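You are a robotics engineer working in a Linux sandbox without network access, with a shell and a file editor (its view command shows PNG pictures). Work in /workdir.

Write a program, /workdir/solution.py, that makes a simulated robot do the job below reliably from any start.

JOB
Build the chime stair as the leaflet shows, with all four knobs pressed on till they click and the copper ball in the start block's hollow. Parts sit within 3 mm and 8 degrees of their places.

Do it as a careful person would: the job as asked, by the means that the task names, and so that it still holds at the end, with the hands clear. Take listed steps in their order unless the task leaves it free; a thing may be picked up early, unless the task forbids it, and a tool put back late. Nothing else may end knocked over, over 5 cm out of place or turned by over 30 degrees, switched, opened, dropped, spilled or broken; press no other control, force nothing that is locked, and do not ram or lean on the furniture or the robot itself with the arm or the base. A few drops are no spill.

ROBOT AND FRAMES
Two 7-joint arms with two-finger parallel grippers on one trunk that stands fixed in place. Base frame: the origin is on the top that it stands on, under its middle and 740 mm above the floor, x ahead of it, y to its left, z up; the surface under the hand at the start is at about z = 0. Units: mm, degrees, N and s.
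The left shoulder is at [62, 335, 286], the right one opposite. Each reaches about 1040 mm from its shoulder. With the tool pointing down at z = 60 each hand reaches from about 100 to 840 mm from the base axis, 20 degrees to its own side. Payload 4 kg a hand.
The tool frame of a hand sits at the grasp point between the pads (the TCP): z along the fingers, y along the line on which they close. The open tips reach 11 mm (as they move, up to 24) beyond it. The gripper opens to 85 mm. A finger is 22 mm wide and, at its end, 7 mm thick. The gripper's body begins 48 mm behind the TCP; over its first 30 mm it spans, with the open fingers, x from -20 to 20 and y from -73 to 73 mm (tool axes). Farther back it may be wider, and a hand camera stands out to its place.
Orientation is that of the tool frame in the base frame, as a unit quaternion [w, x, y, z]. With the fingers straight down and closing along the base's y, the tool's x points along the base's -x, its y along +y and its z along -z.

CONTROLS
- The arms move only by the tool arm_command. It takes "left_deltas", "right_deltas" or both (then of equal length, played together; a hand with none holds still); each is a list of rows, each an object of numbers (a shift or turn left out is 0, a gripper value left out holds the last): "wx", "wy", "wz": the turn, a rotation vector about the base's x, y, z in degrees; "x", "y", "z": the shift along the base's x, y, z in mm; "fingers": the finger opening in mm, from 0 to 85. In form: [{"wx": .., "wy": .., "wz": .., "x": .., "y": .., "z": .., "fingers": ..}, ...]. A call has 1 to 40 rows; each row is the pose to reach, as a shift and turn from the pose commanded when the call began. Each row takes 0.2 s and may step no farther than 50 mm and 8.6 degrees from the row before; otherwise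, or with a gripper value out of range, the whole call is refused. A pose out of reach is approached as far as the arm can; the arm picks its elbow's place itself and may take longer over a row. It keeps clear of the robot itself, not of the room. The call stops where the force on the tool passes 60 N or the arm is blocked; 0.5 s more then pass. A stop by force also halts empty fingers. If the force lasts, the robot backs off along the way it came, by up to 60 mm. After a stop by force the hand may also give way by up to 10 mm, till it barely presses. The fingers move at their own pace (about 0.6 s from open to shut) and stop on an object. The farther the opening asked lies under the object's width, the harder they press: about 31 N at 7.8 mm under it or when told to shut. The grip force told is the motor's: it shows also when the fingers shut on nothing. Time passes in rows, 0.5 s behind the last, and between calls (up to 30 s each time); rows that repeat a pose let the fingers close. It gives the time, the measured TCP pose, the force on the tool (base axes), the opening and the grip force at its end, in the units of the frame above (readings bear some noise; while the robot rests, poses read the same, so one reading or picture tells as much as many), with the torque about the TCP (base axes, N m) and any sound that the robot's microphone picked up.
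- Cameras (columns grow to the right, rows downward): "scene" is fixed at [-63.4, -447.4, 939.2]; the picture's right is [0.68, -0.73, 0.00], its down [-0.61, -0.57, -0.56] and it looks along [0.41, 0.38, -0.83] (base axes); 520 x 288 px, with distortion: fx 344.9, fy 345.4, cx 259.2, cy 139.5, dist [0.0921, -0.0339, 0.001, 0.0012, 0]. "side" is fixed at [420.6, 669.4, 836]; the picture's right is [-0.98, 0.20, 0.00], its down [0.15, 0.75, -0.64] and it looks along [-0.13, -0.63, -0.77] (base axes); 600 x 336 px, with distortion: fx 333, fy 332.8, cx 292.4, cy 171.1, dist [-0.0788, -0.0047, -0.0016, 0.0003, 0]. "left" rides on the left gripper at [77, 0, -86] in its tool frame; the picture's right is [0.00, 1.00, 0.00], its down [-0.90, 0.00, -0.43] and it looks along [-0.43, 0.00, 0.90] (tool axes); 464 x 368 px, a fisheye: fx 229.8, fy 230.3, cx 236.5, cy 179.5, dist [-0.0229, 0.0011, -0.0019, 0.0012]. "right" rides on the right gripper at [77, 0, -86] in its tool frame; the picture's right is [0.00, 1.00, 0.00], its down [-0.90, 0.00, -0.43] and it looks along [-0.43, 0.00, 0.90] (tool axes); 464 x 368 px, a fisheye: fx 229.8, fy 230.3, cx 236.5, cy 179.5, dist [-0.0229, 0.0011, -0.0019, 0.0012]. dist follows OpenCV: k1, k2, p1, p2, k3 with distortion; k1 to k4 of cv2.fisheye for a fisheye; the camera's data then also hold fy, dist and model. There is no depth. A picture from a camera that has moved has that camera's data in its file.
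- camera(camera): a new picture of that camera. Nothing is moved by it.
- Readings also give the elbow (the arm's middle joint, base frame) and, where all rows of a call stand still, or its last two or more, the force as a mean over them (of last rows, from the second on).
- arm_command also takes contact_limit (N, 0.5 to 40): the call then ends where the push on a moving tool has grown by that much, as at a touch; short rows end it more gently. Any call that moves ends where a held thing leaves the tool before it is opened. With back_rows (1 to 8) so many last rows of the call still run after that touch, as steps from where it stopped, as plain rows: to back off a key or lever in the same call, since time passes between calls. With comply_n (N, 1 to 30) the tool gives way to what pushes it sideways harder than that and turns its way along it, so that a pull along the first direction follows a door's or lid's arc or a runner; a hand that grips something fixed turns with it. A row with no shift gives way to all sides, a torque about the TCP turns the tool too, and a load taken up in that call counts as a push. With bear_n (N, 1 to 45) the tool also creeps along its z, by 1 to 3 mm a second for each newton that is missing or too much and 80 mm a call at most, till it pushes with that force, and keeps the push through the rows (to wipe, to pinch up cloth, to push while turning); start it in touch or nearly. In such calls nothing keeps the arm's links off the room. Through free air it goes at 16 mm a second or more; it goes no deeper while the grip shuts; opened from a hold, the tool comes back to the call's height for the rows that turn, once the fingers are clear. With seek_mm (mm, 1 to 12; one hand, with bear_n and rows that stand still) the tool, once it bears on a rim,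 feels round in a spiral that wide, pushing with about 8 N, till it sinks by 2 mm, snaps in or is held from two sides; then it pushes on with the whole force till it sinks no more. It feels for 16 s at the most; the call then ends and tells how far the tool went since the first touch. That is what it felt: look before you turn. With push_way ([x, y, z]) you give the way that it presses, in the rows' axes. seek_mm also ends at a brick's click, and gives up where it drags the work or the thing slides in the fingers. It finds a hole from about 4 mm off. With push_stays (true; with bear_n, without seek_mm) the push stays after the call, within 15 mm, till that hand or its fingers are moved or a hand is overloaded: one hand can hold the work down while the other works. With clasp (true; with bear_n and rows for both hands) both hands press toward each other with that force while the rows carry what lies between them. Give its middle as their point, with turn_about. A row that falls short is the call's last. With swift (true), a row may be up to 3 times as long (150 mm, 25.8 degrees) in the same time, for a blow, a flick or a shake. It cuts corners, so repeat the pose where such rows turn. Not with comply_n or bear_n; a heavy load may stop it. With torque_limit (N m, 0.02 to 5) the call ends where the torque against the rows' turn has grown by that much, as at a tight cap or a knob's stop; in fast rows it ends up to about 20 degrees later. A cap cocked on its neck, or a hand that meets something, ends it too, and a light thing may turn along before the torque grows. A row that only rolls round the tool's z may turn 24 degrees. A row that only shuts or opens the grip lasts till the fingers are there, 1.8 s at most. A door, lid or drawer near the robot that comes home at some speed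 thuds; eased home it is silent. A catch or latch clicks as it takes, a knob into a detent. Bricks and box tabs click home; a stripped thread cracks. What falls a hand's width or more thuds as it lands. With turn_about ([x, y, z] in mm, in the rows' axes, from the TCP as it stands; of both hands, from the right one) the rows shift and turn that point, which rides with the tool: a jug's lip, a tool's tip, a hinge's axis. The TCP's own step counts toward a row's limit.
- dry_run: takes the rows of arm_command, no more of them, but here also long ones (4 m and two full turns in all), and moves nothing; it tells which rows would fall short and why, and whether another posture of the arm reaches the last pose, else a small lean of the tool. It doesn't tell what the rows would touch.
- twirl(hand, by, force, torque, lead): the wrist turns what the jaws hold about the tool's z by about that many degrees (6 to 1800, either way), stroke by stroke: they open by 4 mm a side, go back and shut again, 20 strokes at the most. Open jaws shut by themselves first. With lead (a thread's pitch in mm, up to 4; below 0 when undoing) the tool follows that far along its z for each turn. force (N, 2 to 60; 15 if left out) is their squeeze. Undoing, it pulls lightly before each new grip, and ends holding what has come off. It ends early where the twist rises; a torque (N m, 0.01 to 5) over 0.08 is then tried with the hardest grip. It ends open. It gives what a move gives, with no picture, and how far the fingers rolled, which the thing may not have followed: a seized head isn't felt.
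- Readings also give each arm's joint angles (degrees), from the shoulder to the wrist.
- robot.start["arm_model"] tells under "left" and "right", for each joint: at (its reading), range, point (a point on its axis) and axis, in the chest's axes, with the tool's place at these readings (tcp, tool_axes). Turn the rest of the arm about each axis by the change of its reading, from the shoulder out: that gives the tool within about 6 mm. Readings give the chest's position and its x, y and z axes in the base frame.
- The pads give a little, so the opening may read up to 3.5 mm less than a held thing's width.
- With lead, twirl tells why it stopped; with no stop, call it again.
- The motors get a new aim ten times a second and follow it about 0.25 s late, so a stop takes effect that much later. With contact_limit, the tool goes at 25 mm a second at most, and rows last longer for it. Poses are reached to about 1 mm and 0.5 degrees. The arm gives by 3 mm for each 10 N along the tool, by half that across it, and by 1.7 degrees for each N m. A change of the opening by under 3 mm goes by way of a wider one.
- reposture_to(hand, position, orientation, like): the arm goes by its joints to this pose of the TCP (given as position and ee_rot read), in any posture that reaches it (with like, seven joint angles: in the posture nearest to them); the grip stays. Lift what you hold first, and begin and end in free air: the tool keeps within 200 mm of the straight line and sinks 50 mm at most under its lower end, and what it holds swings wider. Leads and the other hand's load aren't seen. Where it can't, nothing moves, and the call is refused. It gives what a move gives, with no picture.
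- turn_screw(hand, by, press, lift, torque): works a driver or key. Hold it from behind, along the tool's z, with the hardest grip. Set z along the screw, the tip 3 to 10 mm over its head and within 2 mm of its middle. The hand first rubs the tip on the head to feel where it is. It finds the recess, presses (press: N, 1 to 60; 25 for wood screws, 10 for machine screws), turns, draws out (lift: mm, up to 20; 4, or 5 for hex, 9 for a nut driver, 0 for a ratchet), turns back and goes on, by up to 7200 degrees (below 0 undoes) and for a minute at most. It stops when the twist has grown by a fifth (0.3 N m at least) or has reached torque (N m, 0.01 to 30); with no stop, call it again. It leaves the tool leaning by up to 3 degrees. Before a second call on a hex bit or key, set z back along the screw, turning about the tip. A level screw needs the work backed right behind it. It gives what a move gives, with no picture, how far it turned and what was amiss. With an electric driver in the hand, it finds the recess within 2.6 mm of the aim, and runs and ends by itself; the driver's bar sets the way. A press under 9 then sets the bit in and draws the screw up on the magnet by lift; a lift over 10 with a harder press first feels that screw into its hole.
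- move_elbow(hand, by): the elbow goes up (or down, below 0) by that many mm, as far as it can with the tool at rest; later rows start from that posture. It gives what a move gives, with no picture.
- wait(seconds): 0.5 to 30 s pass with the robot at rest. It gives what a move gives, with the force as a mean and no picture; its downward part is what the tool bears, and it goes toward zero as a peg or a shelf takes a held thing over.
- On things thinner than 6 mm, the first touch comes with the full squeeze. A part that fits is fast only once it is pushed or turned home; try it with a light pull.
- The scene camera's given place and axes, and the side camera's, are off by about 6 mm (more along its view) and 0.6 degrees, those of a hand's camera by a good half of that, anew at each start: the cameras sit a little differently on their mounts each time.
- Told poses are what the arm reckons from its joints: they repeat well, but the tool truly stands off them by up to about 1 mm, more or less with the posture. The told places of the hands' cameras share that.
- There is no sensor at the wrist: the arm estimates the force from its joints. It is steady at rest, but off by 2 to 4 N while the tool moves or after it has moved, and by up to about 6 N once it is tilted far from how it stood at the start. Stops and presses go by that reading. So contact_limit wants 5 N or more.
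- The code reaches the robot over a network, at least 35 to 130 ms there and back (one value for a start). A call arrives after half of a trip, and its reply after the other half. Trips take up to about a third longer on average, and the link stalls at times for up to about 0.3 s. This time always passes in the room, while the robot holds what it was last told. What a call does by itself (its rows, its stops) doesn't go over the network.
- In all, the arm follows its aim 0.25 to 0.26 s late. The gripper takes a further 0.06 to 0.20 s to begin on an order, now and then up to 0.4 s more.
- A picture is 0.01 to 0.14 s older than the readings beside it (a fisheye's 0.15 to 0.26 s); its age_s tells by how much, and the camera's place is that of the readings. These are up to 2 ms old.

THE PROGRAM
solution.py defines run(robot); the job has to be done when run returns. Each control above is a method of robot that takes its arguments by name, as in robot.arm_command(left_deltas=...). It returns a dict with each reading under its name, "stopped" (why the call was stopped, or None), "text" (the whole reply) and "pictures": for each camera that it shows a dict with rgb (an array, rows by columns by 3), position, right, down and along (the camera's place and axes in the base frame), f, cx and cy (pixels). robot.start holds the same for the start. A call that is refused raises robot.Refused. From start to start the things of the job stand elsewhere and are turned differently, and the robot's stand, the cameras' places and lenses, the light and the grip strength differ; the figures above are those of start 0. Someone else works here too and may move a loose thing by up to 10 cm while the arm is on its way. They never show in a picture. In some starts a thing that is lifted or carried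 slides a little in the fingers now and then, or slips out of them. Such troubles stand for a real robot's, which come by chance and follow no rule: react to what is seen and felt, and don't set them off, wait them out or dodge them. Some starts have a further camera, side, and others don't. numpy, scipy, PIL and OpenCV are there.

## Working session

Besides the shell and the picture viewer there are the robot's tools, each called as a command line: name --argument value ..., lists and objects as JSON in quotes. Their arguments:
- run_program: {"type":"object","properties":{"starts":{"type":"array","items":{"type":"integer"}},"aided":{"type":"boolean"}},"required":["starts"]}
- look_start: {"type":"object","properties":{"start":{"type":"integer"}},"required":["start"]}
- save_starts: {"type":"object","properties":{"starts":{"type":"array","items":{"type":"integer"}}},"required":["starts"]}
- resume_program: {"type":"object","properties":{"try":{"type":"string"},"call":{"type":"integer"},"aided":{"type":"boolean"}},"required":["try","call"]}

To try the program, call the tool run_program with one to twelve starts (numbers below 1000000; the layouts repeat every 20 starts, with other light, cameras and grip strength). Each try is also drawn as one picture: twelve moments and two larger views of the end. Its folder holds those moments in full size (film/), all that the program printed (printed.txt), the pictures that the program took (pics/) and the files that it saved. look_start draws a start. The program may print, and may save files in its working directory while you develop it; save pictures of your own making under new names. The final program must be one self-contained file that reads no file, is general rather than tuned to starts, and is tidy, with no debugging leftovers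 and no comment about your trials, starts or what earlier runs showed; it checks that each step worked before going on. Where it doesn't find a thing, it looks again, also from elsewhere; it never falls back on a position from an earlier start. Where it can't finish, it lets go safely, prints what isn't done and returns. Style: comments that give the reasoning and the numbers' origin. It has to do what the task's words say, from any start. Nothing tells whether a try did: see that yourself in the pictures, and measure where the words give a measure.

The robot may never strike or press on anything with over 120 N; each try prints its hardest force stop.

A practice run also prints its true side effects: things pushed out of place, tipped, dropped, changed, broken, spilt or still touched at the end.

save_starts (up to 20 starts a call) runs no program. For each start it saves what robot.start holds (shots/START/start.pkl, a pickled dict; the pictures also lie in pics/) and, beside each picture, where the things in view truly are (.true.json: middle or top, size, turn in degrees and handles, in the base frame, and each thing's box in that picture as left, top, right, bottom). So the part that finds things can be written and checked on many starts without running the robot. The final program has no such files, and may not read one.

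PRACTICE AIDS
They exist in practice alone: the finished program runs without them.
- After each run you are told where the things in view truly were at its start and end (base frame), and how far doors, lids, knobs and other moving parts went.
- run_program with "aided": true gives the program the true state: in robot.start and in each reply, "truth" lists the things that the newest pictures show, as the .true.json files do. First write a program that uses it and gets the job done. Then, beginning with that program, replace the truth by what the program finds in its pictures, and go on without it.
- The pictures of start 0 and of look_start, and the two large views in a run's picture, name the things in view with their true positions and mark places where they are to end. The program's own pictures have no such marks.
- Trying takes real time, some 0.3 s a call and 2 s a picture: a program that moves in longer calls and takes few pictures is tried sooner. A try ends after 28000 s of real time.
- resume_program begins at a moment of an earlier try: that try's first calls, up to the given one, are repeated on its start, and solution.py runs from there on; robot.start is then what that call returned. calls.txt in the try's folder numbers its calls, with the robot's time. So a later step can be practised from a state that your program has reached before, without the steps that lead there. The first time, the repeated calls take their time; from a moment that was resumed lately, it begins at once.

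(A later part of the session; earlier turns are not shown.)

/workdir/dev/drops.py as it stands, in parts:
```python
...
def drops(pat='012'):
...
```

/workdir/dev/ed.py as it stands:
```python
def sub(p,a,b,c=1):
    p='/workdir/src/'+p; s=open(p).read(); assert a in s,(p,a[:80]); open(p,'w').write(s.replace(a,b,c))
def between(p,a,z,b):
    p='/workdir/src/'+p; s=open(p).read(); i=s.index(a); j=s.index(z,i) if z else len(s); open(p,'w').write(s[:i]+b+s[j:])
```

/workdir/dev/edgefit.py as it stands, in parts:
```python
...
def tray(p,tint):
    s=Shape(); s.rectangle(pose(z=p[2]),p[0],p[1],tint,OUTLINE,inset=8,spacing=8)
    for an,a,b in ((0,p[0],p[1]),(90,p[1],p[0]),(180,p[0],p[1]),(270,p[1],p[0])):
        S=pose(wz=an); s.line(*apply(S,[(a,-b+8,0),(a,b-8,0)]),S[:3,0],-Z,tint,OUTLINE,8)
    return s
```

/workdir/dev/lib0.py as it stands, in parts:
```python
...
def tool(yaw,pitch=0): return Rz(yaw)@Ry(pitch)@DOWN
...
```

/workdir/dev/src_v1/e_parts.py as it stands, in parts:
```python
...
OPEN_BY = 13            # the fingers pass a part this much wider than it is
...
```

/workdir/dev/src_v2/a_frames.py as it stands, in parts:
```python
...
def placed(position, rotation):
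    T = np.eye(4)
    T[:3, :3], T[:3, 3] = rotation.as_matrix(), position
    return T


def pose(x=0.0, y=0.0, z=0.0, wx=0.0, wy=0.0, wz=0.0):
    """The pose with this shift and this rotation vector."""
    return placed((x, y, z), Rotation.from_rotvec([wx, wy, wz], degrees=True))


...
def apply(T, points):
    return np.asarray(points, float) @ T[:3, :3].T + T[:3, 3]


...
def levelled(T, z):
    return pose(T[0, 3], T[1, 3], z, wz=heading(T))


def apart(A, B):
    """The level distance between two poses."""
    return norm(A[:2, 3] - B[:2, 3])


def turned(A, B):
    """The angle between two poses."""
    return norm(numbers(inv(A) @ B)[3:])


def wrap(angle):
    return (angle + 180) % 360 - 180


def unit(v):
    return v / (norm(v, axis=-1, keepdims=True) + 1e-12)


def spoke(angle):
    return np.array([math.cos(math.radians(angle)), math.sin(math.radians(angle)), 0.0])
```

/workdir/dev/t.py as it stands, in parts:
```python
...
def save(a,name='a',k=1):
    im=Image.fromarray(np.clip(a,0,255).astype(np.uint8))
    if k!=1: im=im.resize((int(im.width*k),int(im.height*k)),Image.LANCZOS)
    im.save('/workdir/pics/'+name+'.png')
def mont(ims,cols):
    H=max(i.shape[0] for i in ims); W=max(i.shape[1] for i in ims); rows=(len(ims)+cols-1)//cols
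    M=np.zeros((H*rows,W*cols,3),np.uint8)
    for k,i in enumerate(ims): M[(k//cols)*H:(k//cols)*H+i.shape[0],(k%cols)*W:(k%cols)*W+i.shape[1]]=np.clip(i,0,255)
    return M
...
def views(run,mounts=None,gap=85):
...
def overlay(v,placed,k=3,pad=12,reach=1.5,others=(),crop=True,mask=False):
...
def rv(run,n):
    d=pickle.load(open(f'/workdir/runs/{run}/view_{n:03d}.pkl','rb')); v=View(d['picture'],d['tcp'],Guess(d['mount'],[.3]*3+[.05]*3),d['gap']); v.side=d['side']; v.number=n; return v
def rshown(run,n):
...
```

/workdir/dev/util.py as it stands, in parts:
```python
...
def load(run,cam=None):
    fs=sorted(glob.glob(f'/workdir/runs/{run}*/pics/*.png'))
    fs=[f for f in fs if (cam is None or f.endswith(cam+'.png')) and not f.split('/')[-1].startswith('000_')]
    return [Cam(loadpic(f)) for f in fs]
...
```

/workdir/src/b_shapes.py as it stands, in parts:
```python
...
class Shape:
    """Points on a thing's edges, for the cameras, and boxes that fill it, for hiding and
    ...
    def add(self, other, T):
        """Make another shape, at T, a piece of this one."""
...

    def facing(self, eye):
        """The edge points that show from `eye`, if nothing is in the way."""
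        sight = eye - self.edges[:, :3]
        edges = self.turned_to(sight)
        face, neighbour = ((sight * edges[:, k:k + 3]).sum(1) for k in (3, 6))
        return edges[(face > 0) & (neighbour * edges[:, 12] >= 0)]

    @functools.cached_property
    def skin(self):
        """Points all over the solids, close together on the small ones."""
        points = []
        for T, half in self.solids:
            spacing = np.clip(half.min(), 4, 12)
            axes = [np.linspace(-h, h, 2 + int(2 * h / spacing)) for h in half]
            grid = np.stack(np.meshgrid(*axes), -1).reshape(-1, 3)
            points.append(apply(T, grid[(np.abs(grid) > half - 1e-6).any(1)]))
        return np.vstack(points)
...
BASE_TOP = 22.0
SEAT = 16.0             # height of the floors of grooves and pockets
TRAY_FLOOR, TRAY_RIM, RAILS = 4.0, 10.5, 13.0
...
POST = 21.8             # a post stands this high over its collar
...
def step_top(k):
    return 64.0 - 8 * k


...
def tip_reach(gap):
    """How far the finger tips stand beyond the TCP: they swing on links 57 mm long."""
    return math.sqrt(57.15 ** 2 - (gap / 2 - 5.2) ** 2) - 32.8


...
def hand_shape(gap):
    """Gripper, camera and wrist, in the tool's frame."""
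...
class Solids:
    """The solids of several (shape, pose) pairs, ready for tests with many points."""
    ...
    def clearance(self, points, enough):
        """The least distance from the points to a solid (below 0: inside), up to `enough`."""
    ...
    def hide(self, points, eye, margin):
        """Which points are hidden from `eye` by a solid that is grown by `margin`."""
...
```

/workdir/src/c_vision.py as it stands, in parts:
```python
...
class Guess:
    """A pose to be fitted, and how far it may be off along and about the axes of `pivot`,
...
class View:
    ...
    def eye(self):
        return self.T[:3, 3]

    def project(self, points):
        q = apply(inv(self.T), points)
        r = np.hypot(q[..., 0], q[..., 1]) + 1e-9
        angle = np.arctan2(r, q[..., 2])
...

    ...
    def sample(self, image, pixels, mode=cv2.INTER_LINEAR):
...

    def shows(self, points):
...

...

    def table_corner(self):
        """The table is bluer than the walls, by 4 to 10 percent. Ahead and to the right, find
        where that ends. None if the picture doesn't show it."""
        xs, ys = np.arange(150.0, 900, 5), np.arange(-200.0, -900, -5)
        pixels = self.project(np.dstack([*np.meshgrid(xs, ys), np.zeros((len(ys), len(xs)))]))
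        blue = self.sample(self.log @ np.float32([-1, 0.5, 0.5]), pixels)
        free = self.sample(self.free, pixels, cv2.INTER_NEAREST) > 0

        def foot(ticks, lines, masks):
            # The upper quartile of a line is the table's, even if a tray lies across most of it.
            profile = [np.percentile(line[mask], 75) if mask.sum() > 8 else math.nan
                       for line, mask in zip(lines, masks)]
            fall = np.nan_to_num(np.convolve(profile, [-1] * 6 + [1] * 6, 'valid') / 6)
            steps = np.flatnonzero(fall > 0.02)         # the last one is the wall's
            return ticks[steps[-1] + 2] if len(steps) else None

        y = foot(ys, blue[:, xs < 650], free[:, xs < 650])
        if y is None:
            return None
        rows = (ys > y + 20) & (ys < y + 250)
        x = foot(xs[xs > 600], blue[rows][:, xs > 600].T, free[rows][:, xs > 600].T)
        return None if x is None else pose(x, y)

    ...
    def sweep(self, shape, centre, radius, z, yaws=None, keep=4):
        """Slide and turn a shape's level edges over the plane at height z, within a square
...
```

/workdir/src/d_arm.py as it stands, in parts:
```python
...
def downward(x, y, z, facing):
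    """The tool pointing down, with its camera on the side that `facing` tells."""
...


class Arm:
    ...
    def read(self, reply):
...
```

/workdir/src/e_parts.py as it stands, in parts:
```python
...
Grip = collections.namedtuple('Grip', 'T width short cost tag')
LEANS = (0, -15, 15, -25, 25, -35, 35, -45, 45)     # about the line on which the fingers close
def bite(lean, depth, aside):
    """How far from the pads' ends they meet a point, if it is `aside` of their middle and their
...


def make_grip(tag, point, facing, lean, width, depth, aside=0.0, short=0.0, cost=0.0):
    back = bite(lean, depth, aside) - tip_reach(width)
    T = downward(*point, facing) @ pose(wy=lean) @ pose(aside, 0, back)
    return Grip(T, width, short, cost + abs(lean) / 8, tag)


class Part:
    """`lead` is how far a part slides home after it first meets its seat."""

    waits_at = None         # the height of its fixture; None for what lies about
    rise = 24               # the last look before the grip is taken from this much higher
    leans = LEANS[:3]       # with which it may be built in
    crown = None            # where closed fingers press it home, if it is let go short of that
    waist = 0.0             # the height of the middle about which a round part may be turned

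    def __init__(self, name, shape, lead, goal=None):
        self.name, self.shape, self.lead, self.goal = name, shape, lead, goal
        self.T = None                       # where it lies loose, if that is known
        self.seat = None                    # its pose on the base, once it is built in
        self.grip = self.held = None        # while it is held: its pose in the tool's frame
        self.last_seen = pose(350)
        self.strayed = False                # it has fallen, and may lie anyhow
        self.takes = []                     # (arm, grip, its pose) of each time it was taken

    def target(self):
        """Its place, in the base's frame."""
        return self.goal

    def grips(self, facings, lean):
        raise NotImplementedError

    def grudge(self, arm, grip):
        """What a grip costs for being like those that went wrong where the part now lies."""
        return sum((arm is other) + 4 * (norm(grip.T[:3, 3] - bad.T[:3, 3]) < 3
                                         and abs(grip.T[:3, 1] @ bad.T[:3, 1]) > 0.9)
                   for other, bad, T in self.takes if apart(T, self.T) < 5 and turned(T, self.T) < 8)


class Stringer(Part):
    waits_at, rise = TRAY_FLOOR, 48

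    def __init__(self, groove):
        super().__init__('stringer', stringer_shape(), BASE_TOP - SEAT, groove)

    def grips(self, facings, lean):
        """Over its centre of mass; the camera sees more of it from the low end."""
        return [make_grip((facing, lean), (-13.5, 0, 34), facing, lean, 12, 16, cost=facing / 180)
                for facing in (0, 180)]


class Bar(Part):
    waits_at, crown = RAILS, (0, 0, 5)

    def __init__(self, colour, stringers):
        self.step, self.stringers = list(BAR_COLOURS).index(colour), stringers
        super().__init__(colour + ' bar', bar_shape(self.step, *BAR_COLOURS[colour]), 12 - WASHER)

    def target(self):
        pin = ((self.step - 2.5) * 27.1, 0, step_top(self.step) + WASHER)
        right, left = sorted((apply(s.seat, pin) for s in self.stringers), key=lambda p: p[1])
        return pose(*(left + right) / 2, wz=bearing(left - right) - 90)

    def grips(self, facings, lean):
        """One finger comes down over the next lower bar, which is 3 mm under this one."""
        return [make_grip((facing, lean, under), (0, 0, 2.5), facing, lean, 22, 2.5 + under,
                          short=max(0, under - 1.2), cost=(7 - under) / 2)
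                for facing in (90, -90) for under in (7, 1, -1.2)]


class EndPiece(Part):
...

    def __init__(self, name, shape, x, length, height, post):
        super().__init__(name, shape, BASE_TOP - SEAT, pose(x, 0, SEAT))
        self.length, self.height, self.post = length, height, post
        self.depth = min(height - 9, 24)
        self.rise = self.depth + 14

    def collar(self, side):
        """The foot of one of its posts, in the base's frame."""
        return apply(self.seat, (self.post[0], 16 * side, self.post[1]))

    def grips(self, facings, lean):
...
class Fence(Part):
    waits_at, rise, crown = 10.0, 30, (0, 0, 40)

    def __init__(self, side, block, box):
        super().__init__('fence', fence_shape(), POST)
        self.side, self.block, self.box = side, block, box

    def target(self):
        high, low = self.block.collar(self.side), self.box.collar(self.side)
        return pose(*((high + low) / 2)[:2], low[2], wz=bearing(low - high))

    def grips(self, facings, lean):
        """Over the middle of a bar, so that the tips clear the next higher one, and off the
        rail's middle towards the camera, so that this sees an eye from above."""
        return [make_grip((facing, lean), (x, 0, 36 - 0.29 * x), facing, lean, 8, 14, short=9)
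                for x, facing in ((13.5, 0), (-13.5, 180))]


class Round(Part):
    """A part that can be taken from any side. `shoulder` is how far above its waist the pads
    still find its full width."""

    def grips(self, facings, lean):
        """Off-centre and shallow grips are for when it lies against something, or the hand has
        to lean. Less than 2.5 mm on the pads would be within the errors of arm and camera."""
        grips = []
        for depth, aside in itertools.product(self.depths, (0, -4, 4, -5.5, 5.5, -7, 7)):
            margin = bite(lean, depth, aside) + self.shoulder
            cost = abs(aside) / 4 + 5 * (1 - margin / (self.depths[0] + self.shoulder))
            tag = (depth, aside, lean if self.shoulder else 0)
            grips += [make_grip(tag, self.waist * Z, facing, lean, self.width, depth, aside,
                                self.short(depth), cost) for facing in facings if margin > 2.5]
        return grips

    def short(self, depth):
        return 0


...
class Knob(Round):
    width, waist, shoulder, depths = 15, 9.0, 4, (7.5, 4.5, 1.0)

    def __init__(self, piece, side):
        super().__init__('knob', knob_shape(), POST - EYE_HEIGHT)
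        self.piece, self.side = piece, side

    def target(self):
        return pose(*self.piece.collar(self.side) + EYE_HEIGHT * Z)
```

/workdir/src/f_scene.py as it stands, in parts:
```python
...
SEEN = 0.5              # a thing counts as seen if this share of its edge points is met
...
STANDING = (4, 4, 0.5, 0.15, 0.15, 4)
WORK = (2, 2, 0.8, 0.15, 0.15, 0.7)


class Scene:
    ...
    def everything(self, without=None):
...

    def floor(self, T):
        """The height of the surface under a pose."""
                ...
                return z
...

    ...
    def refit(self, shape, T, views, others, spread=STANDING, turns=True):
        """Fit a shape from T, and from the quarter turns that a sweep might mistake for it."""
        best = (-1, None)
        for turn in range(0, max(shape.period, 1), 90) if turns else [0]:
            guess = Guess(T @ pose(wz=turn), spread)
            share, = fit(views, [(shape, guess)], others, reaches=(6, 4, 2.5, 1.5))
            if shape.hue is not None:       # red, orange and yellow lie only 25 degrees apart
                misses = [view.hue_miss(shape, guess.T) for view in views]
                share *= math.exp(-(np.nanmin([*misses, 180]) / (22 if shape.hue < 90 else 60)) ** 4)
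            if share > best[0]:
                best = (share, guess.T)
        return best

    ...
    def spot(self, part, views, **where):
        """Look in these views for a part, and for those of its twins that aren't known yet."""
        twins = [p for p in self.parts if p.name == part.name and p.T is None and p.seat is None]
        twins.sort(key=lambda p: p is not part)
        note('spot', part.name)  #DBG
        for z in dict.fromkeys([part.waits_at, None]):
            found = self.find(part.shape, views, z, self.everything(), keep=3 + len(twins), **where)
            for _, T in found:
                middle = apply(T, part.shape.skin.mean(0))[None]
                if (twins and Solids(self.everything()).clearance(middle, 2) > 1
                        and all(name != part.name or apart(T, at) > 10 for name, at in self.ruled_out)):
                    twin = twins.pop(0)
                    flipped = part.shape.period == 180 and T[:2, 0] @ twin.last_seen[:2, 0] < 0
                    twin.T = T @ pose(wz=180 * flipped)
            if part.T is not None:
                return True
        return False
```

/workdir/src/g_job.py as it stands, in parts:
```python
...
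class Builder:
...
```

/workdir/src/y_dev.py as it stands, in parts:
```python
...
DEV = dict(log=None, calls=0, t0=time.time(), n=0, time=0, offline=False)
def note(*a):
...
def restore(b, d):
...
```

View /workdir/pics/a.png

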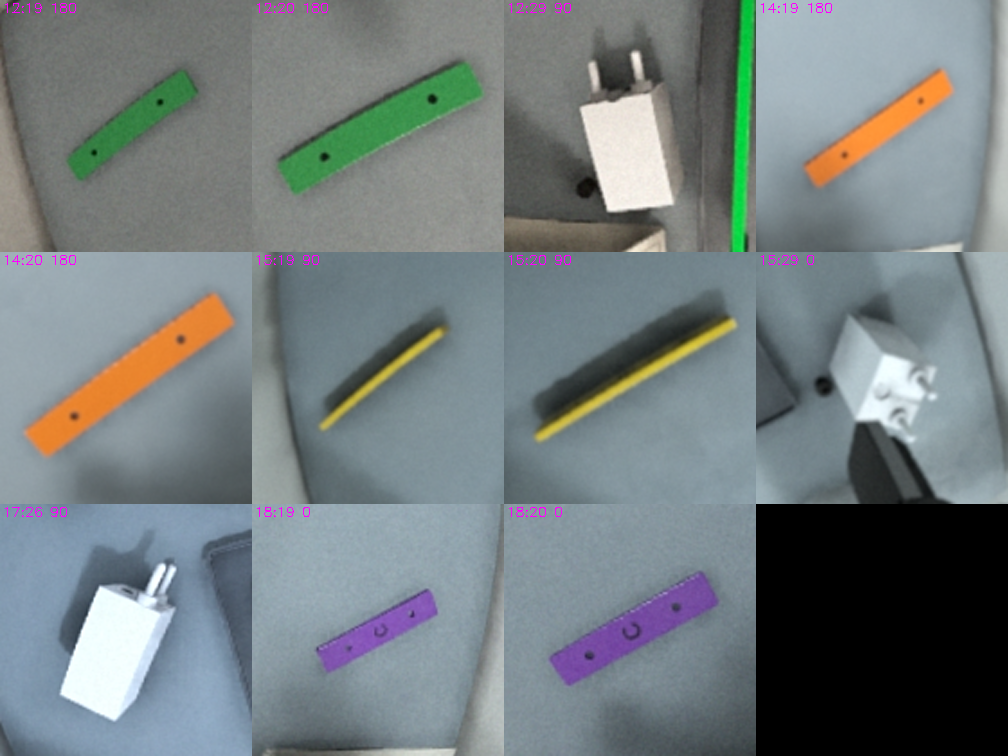

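```bash
cd /workdir
cat > /tmp/e4.py <<'E'
exec(open('/workdir/dev/ed.py').read())
sub('a_frames.py','''def wrap(angle):''','''def tilt(T):
    return math.degrees(math.acos(np.clip(T[2, 2], -1, 1)))


def stood(up):
    """The shortest turn that makes the direction `up` point upward."""
    axis = unit(np.cross(up, Z) + 1e-6 * Y)
    return pose(0, 0, 0, *axis * math.degrees(math.acos(np.clip(unit(up)[2], -1, 1))))


def about(point, T):
    """The turn T, made about a point."""
    return pose(*point) @ T @ pose(*-np.asarray(point))


def wrap(angle):''')
sub('b_shapes.py','''    @functools.cached_property
    def skin(self):''','''    def lying(self, up):
        """The pose in which it lies on the origin with its direction `up` upward."""
        T = stood(up)
        x, y, _ = apply(T, self.middle)
        return pose(-x, -y, -apply(T, self.edges[:, :3])[:, 2].min()) @ T

    @functools.cached_property
    def middle(self):
        return (self.skin.min(0) + self.skin.max(0)) / 2

    @functools.cached_property
    def skin(self):''')
sub('c_vision.py','''    def table_corner(self):''','''    def shade(self, points, T, others):
        """How much darker than their mean some points of a level face show, if the face is at T;
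        None unless all of it is in view, and at 20 degrees or more."""
        points = apply(T, points)
        if (unit(self.eye - points[0]) @ T[:3, 2] < 0.34 or not self.shows(points).all()
                or others.hide(points, self.eye, -0.5).any()):
            return None
        light = self.sample(self.log, self.project(points[:, None]))[:, 0].mean(1)
        return light.mean() - light

    def table_corner(self):''')

between('e_parts.py','def make_grip(','class Stringer','''def make_grip(tag, point, facing, lean, width, depth, aside=0.0, short=0.0, cost=0.0):
    back = bite(lean, depth, aside) - tip_reach(width)
    T = downward(*point, facing) @ pose(wy=lean) @ pose(aside, 0, back)
    return Grip(T, width, short, cost + abs(lean) / 8, tag)


def patch(radius):
    """Points 1 mm apart on a disc."""
    points = np.mgrid[-radius:radius + 1, -radius:radius + 1, 0:1].reshape(3, -1).T
    return points[norm(points, axis=1) < radius + 0.3]


class Part:
    """`lead` is how far a part slides home after it first meets its seat."""

    waits_at = None         # the height of its fixture; None for what lies about
    rise = 24               # the last look before the grip is taken from this much higher
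    leans = LEANS[:3]       # with which it may be built in
    crown = None            # where closed fingers press it home, if it is let go short of that
    waist = 0.0             # the height of the middle about which a round part may be turned

    # For when it has fallen:
    ups = (Z,)              # those of its directions that can point up as it lies on the table
    looks = None            # how many of these, from the first on, look unlike each other
    sections = ()           # where the pads can meet it: point, line of closing, width, depths
    asides = (0,)           # how far off their middle they may do so
    flips = ((0, 0, 0),)    # the turns that leave its edges as they were; only a mark shows them
    face = mark = None      # the face with that mark, as its pose and points on it; their shade

    def __init__(self, name, shape, lead, goal=None):
        self.name, self.shape, self.lead, self.goal = name, shape, lead, goal
        self.rests = [shape.lying(up) for up in self.ups]
        self.T = None                       # where it lies loose, if that is known
        self.seat = None                    # its pose on the base, once it is built in
        self.grip = self.held = None        # while it is held: its pose in the tool's frame
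        self.last_seen = pose(350)
        self.strayed = False                # it has fallen, and may lie anyhow
        self.views = []                     # if so, the pictures of it as it lies
        self.takes = []                     # (arm, grip, its pose) of each time it was taken

    def target(self):
        """Its place, in the base's frame."""
        return self.goal

    def grips(self, facings, lean):
        """The grips for taking it upright and building it in."""
        raise NotImplementedError

    def spare_grips(self, T):
        """The grips for moving it or turning it over, as it lies at T."""
        grips, body, up = [], Solids([(self.shape, np.eye(4))]), T[2, :3]
        for point, line, width, depths in self.sections:
            if abs(up @ line) > 0.6:
                continue
            top = unit(up - (up @ line) * line)
            frame = placed(point, Rotation.from_matrix(np.array([np.cross(line, top), line, top]).T))
            for facing, lean, depth, aside in itertools.product((0, 180), LEANS, depths, self.asides):
                if bite(lean, depth, aside) > 1:
                    cost = 4 * abs(up @ line) + abs(aside) / 8 + 6 / (1 + bite(lean, depth, aside))
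                    grip = make_grip(len(grips), (0, 0, 0), facing, lean, width, depth, aside, 0, cost)
                    grip = grip._replace(T=frame @ grip.T)
                    if body.clearance(apply(grip.T, hand_shape(width + OPEN_BY).skin), 3) >= 3:
                        grips.append(grip)
        return grips

    def grudge(self, arm, grip):
        """What a grip costs for being like those that went wrong where the part now lies."""
        return sum((arm is other) + 4 * (norm(grip.T[:3, 3] - bad.T[:3, 3]) < 3
                                         and abs(grip.T[:3, 1] @ bad.T[:3, 1]) > 0.9)
                   for other, bad, T in self.takes if apart(T, self.T) < 5 and turned(T, self.T) < 8)


''')
sub('e_parts.py','''    waits_at, rise = TRAY_FLOOR, 48

''','''    waits_at, rise = TRAY_FLOOR, 48
    ups = (Z, Y, -Y)
    sections = [(((k - 2.5) * 27.1, 0, step_top(k) / 2 + 6), Z, step_top(k) + 12, (4.5,))
                for k in (5, 4, 2)]         # from its underside to the tip of a pin
    sections += [((x, 0, z), Y, 12, (16, 8)) for x, z in ((-13.5, 34), (-54, 46), (40, 18))]

''')
sub('e_parts.py','''    waits_at, crown = RAILS, (0, 0, 5)
''','''    waits_at, crown = RAILS, (0, 0, 5)
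    ups, looks = (Z, X, -X, -Z), 2
    sections = [((0, y, 2.5), *across) for y in (-44, 44, 0)
                for across in ((X, 22, (8, 1.3)), (Z, 5, (9, 3)))]
    flips = ((0, 0, 0), (0, 0, 180), (0, 180, 0), (180, 0, 0))
    face = pose(z=5), patch(8)              # with its letter, which is learned when it is taken
''')
sub('e_parts.py','''    def __init__(self, name, shape, x, length, height, post):
        super().__init__(name, shape, BASE_TOP - SEAT, pose(x, 0, SEAT))
        self.length, self.height, self.post = length, height, post
        self.depth = min(height - 9, 24)
        self.rise = self.depth + 14
''','''    def __init__(self, name, shape, x, length, height, post):
        on_posts = (-POST - 3, 0, -length / 2 - abs(post[0]))      # and on the far edge of its top
        self.ups = (Z, X, -X, Y, -Y, unit(on_posts * np.array([np.sign(-post[0]), 1, 1])))
        super().__init__(name, shape, BASE_TOP - SEAT, pose(x, 0, SEAT))
        self.length, self.height, self.post = length, height, post
        self.depth = min(height - 9, 24)
        self.rise = self.depth + 14
        self.sections = [((0, 0, max(14, height - 20)), *across, (18, 12))
                         for across in ((X, length), (Y, 50))]
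''')
sub('e_parts.py','''    waits_at, rise, crown = 10.0, 30, (0, 0, 40)
''','''    waits_at, rise, crown = 10.0, 30, (0, 0, 40)
    ups = (unit(np.array([0.29, 0, 1])), Y, -Y)
    sections = [((x, 0, 36 - 0.29 * x), line, 8, (5.5,))
                for x in (-70, 70, 0) for line in (ups[0], Y)]
''')
between('e_parts.py','''        return [make_grip((facing, lean), (x, 0, 36''','''

class Round''','''        return [make_grip((facing, lean, depth), (x, 0, 36 - 0.29 * x), facing, lean, 8, depth,
                          short=max(0, depth - 5), cost=(14 - depth) / 2)
                for x, facing in ((13.5, 0), (-13.5, 180)) for depth in (14, 9.5, 4.5)
                if bite(lean, depth, 0) > 4]
''')
sub('e_parts.py','''    width, waist, shoulder, depths = 15, 9.0, 4, (7.5, 4.5, 1.0)
''','''    width, waist, shoulder, depths = 15, 9.0, 4, (7.5, 4.5, 1.0)
    ups, looks = (Z, *map(spoke, range(0, 360, 30)), -Z), 2
    sections = [((0, 0, 6.5), spoke(angle), 15, (6, 5)) for angle in range(0, 180, 30)]
    asides = (0, -4, 4, -7, 7)
    flips = ((0, 0, 0), (0, 180, 0))
    face = pose(wx=180), patch(5)           # its hole is 6 wide, and half as bright as the rest
    mark = 0.7 * (norm(face[1], axis=1) < 3)
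''')

sub('f_scene.py','''WORK = (2, 2, 0.8, 0.15, 0.15, 0.7)
''','''WORK = (2, 2, 0.8, 0.15, 0.15, 0.7)
ANYHOW = (10, 10, 10, 6, 6, 6)
''')
sub('f_scene.py','''            guess = Guess(T @ pose(wz=turn), spread)
''','''            start = T @ pose(wz=turn)
            guess = Guess(start, spread, inv(start) @ pose(*apply(start, shape.middle)))
''')
open('/workdir/src/f_scene.py','a').write('@@@')
between('f_scene.py','''            if part.T is not None:
                return True
        return False''',None,'''            if part.T is not None:
                return True
        return False

    def glimpses(self, part, view, centre, radius):
        """Where one view seems to show a part that may lie anyhow, and on anything. Gives the
        likeliest first, as (share, pose, the pose if it lay flat on the floor there)."""
        others, found = self.everything(part), []
        rests = [(rest, z) for rest in part.rests[:part.looks] for z in (4, 50)]
        for rest, z in rests + [(np.eye(4), part.waits_at)] * bool(part.waits_at):
            shape = Shape(period=360 if tilt(rest) else part.shape.period)
            shape.add(part.shape, rest)
            for T in view.sweep(shape, centre, radius, z, keep=3):
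                flat = levelled(T, z if z == part.waits_at else self.floor(T)) @ rest
                if not self.is_ruled_out(part, flat):
                    found.append((*self.refit(part.shape, T @ rest, [view], others, ANYHOW, False), flat))
        return sorted(found, key=lambda entry: -entry[0])

    def locate(self, part, hint):
        """Measure a fallen part near `hint` in all the pictures of it. One picture leaves its
        distance in doubt, so it is tried at several; it has to rest on something."""
        shape, view, others = part.shape, part.views[-1], self.everything(part)
        glimpses = self.glimpses(part, view, apply(hint, shape.middle), 45)[:4]
        starts = [(hint, STANDING, 0.03)] + [(flat, STANDING, 0.05) for _, _, flat in glimpses]
        for T in [hint] + [T for _, T, _ in glimpses] if len(part.views) > 1 else []:
            sight = unit(apply(T, shape.middle) - view.eye)
            starts += [(pose(*far * sight) @ T, ANYHOW, 0) for far in (-36, -18, 0, 18, 36)]
        best, solids = (SEEN, None), Solids(others)
        for start, spread, bonus in starts:
            share, T = self.refit(shape, start, part.views[-3:], others, spread, False)
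            gap = solids.clearance(apply(T, shape.skin), 10)
            best = max(best, (share + bonus - max(0, abs(gap) - 2.5) / 20, T), key=lambda e: e[0])
        note('locate', part.name, round(best[0], 2), best[1] is not None and (apply(best[1], shape.middle), tilt(best[1])))  #DBG
        return None if best[1] is None else self.right_way_round(part, best[1], hint)

    def right_way_round(self, part, T, hint):
        """Of the poses with the same edges as T, the one that its mark tells; else that nearest
        to `hint`. A mark counts as there from a quarter of its strength on, as blur weakens it."""
        others = Solids(self.everything(part))

        def evidence(T):
            total = -turned(T, hint) / 3600
            for view in part.views[-3:] if part.mark is not None else []:
                shade = view.shade(part.face[1], T @ part.face[0], others)
                if shade is not None:
                    mark = part.mark - part.mark.mean()
                    total += (shade @ mark / (mark @ mark) - 0.25) * (200 / norm(view.eye - T[:3, 3])) ** 2
                    note('mark', view.number, round(tilt(T)), round(shade @ mark / (mark @ mark), 2))  #DBG
            return total

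        return max((T @ about(part.shape.middle, pose(0, 0, 0, *flip)) for flip in part.flips), key=evidence)

    def is_ruled_out(self, part, T):
        return any(name == part.name and apart(T, at) < 10 for name, at in self.ruled_out)


''')
sub('f_scene.py','''                        and all(name != part.name or apart(T, at) > 10 for name, at in self.ruled_out)):''','''                        and not self.is_ruled_out(part, T)):''')
E
python3 /tmp/e4.py; cat > dev/t_fall.py <<'E'
exec(open('/workdir/dev/t.py').read())
from drops import drops
class Fake:
    def __init__(s): s.start=pickle.load(open('/workdir/shots/0/start.pkl','rb'))
def builder(run,k):
    b=Builder(Fake()); restore(b,pickle.load(open(f'/workdir/runs/{run}/state_{k:02d}.pkl','rb'))); return b
cases=[(d['run'],0,d['k'],d['views'],d['truth']) for d in drops()]
cases+=[('011_start23',8,8,[61,62],None),('011_start30',8,8,[57,58],None),('011_start25',12,12,[80,79],None),('011_start28',2,2,[24,25],None),('011_start23',6,6,[44,45],None)]
if __name__=='__main__':
  ims=[]; DEV['offline']=True
  if 'v' in sys.argv: DEV['log']=sys.stdout
  for i,(run,st,k,ns,t) in enumerate(cases):
    if [a for a in sys.argv[1:] if a.isdigit()] and str(i) not in sys.argv: continue
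    b=builder(run,st); sc=b.scene; p=sc.parts[k]; V=[rv(run,n) for n in ns]; t0=time.time()
    if p.face and p.mark is None:
        n=ns[0]-(1 if run[:3]=='012' else 2); p.mark=rv(run,n).shade(p.face[1],rshown(run,n)[0][0][1]@p.face[0],Solids([]))
    p.last_seen=p.T; p.T=None
    G=sc.glimpses(p,V[0],V[0].tool[:2,3],240); out='%d %s %s glimpses %s'%(i,run,p.name,[round(float(g[0]),2) for g in G[:3]]); T=G[0][1]
    for n in range(2,len(V)+1):
        p.views=V[:n]; T=sc.locate(p,T)
        if T is None: out+=' LOST'; break
        out+=' -> %s tilt %.0f'%(apply(T,p.shape.middle).round(),tilt(T))
    print(out,t and (t['centre'],t['tilt']),'%.0fs'%(time.time()-t0),flush=True)
    if T is not None: ims.append(overlay(V[-1],[(p.shape,T)],k=-210,others=sc.everything(p)))
  save(mont(ims,6))
E
python3 dev/t_fall.py 2>&1 | cut -c1-220
```

```text
Traceback (most recent call last):
  File "/workdir/dev/t_fall.py", line 1, in <module>
    exec(open('/workdir/dev/t.py').read())
    ~~~~^^^^^^^^^^^^^^^^^^^^^^^^^^^^^^^^^^
  File "<string>", line 2, in <module>
  File "/workdir/src/e_parts.py", line 159, in <module>
    class Fence(Part):
  File "/workdir/src/e_parts.py", line 163, in Fence
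    for x in (-70, 70, 0) for line in (ups[0], Y)]
                                       ^^^
NameError: name 'ups' is not defined
```

```bash
cd /workdir; ls -la . src dev; wc -l src/*
```

```text
.:
total 136
drwxr-xr-x  8 agent agent  4096 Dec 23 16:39 .
drwxr-xr-x 22 root  root   4096 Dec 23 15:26 ..
drwxr-xr-x  4 agent agent  4096 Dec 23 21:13 dev
drwxr-xr-x  2 agent agent  4096 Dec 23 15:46 pics
drwxr-xr-x 47 agent agent  4096 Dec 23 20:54 runs
drwxr-xr-x 22 agent agent  4096 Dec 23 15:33 shots
-rw-r--r--  1 agent agent 90618 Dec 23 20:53 solution.py
drwxr-xr-x  2 agent agent  4096 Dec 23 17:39 src
drwxr-xr-x  3 agent agent  4096 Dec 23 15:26 start0
-rw-r--r--  1 agent agent   554 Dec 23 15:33 tools_show.py

dev:
total 128
drwxr-xr-x 4 agent agent 4096 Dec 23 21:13 .
drwxr-xr-x 8 agent agent 4096 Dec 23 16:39 ..
-rw-r--r-- 1 agent agent 1977 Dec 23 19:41 brief.py
-rw-r--r-- 1 agent agent  943 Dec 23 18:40 build.py
-rw-r--r-- 1 agent agent 9797 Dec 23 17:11 cal.pkl
-rw-r--r-- 1 agent agent 1241 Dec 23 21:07 drops.py
-rw-r--r-- 1 agent agent  270 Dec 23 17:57 ed.py
-rw-r--r-- 1 agent agent  920 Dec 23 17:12 edgefit.py
-rw-r--r-- 1 agent agent 7275 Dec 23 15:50 fit0.py
-rw-r--r-- 1 agent agent  224 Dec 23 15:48 he003.npy
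-rw-r--r-- 1 agent agent 1004 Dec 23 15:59 kin0.py
-rw-r--r-- 1 agent agent  749 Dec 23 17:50 lg.py
-rw-r--r-- 1 agent agent 3743 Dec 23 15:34 lib0.py
-rw-r--r-- 1 agent agent 1328 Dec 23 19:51 lint.py
-rw-r--r-- 1 agent agent 1274 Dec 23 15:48 m_base.py
-rw-r--r-- 1 agent agent 3815 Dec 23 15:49 m_parts.py
drwxr-xr-x 2 agent agent 4096 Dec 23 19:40 src_v1
drwxr-xr-x 2 agent agent 4096 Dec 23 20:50 src_v2
-rw-r--r-- 1 agent agent 4895 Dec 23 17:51 t.py
-rw-r--r-- 1 agent agent 1219 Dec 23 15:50 t1.py
-rw-r--r-- 1 agent agent 2033 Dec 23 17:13 t_detect.py
-rw-r--r-- 1 agent agent 1559 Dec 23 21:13 t_fall.py
-rw-r--r-- 1 agent agent 2176 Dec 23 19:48 t_plan.py
-rw-r--r-- 1 agent agent 1007 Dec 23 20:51 t_route.py
-rw-r--r-- 1 agent agent 1486 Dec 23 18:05 t_survey.py
-rw-r--r-- 1 agent agent  860 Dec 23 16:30 truths.py
-rw-r--r-- 1 agent agent  985 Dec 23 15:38 util.py
-rw-r--r-- 1 agent agent 2395 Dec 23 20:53 x_drop.py

src:
total 116
drwxr-xr-x 2 agent agent  4096 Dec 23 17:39 .
drwxr-xr-x 8 agent agent  4096 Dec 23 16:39 ..
-rw-r--r-- 1 agent agent  2501 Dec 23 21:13 a_frames.py
-rw-r--r-- 1 agent agent 18407 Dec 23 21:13 b_shapes.py
-rw-r--r-- 1 agent agent 14454 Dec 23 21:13 c_vision.py
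-rw-r--r-- 1 agent agent  7150 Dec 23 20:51 d_arm.py
-rw-r--r-- 1 agent agent 11526 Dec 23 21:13 e_parts.py
-rw-r--r-- 1 agent agent  9049 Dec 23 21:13 f_scene.py
-rw-r--r-- 1 agent agent 29353 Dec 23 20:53 g_job.py
-rw-r--r-- 1 agent agent  4065 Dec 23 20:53 y_dev.py
  100 src/a_frames.py
  429 src/b_shapes.py
  259 src/c_vision.py
  150 src/d_arm.py
  234 src/e_parts.py
  162 src/f_scene.py
  567 src/g_job.py
   67 src/y_dev.py
 1968 total
```

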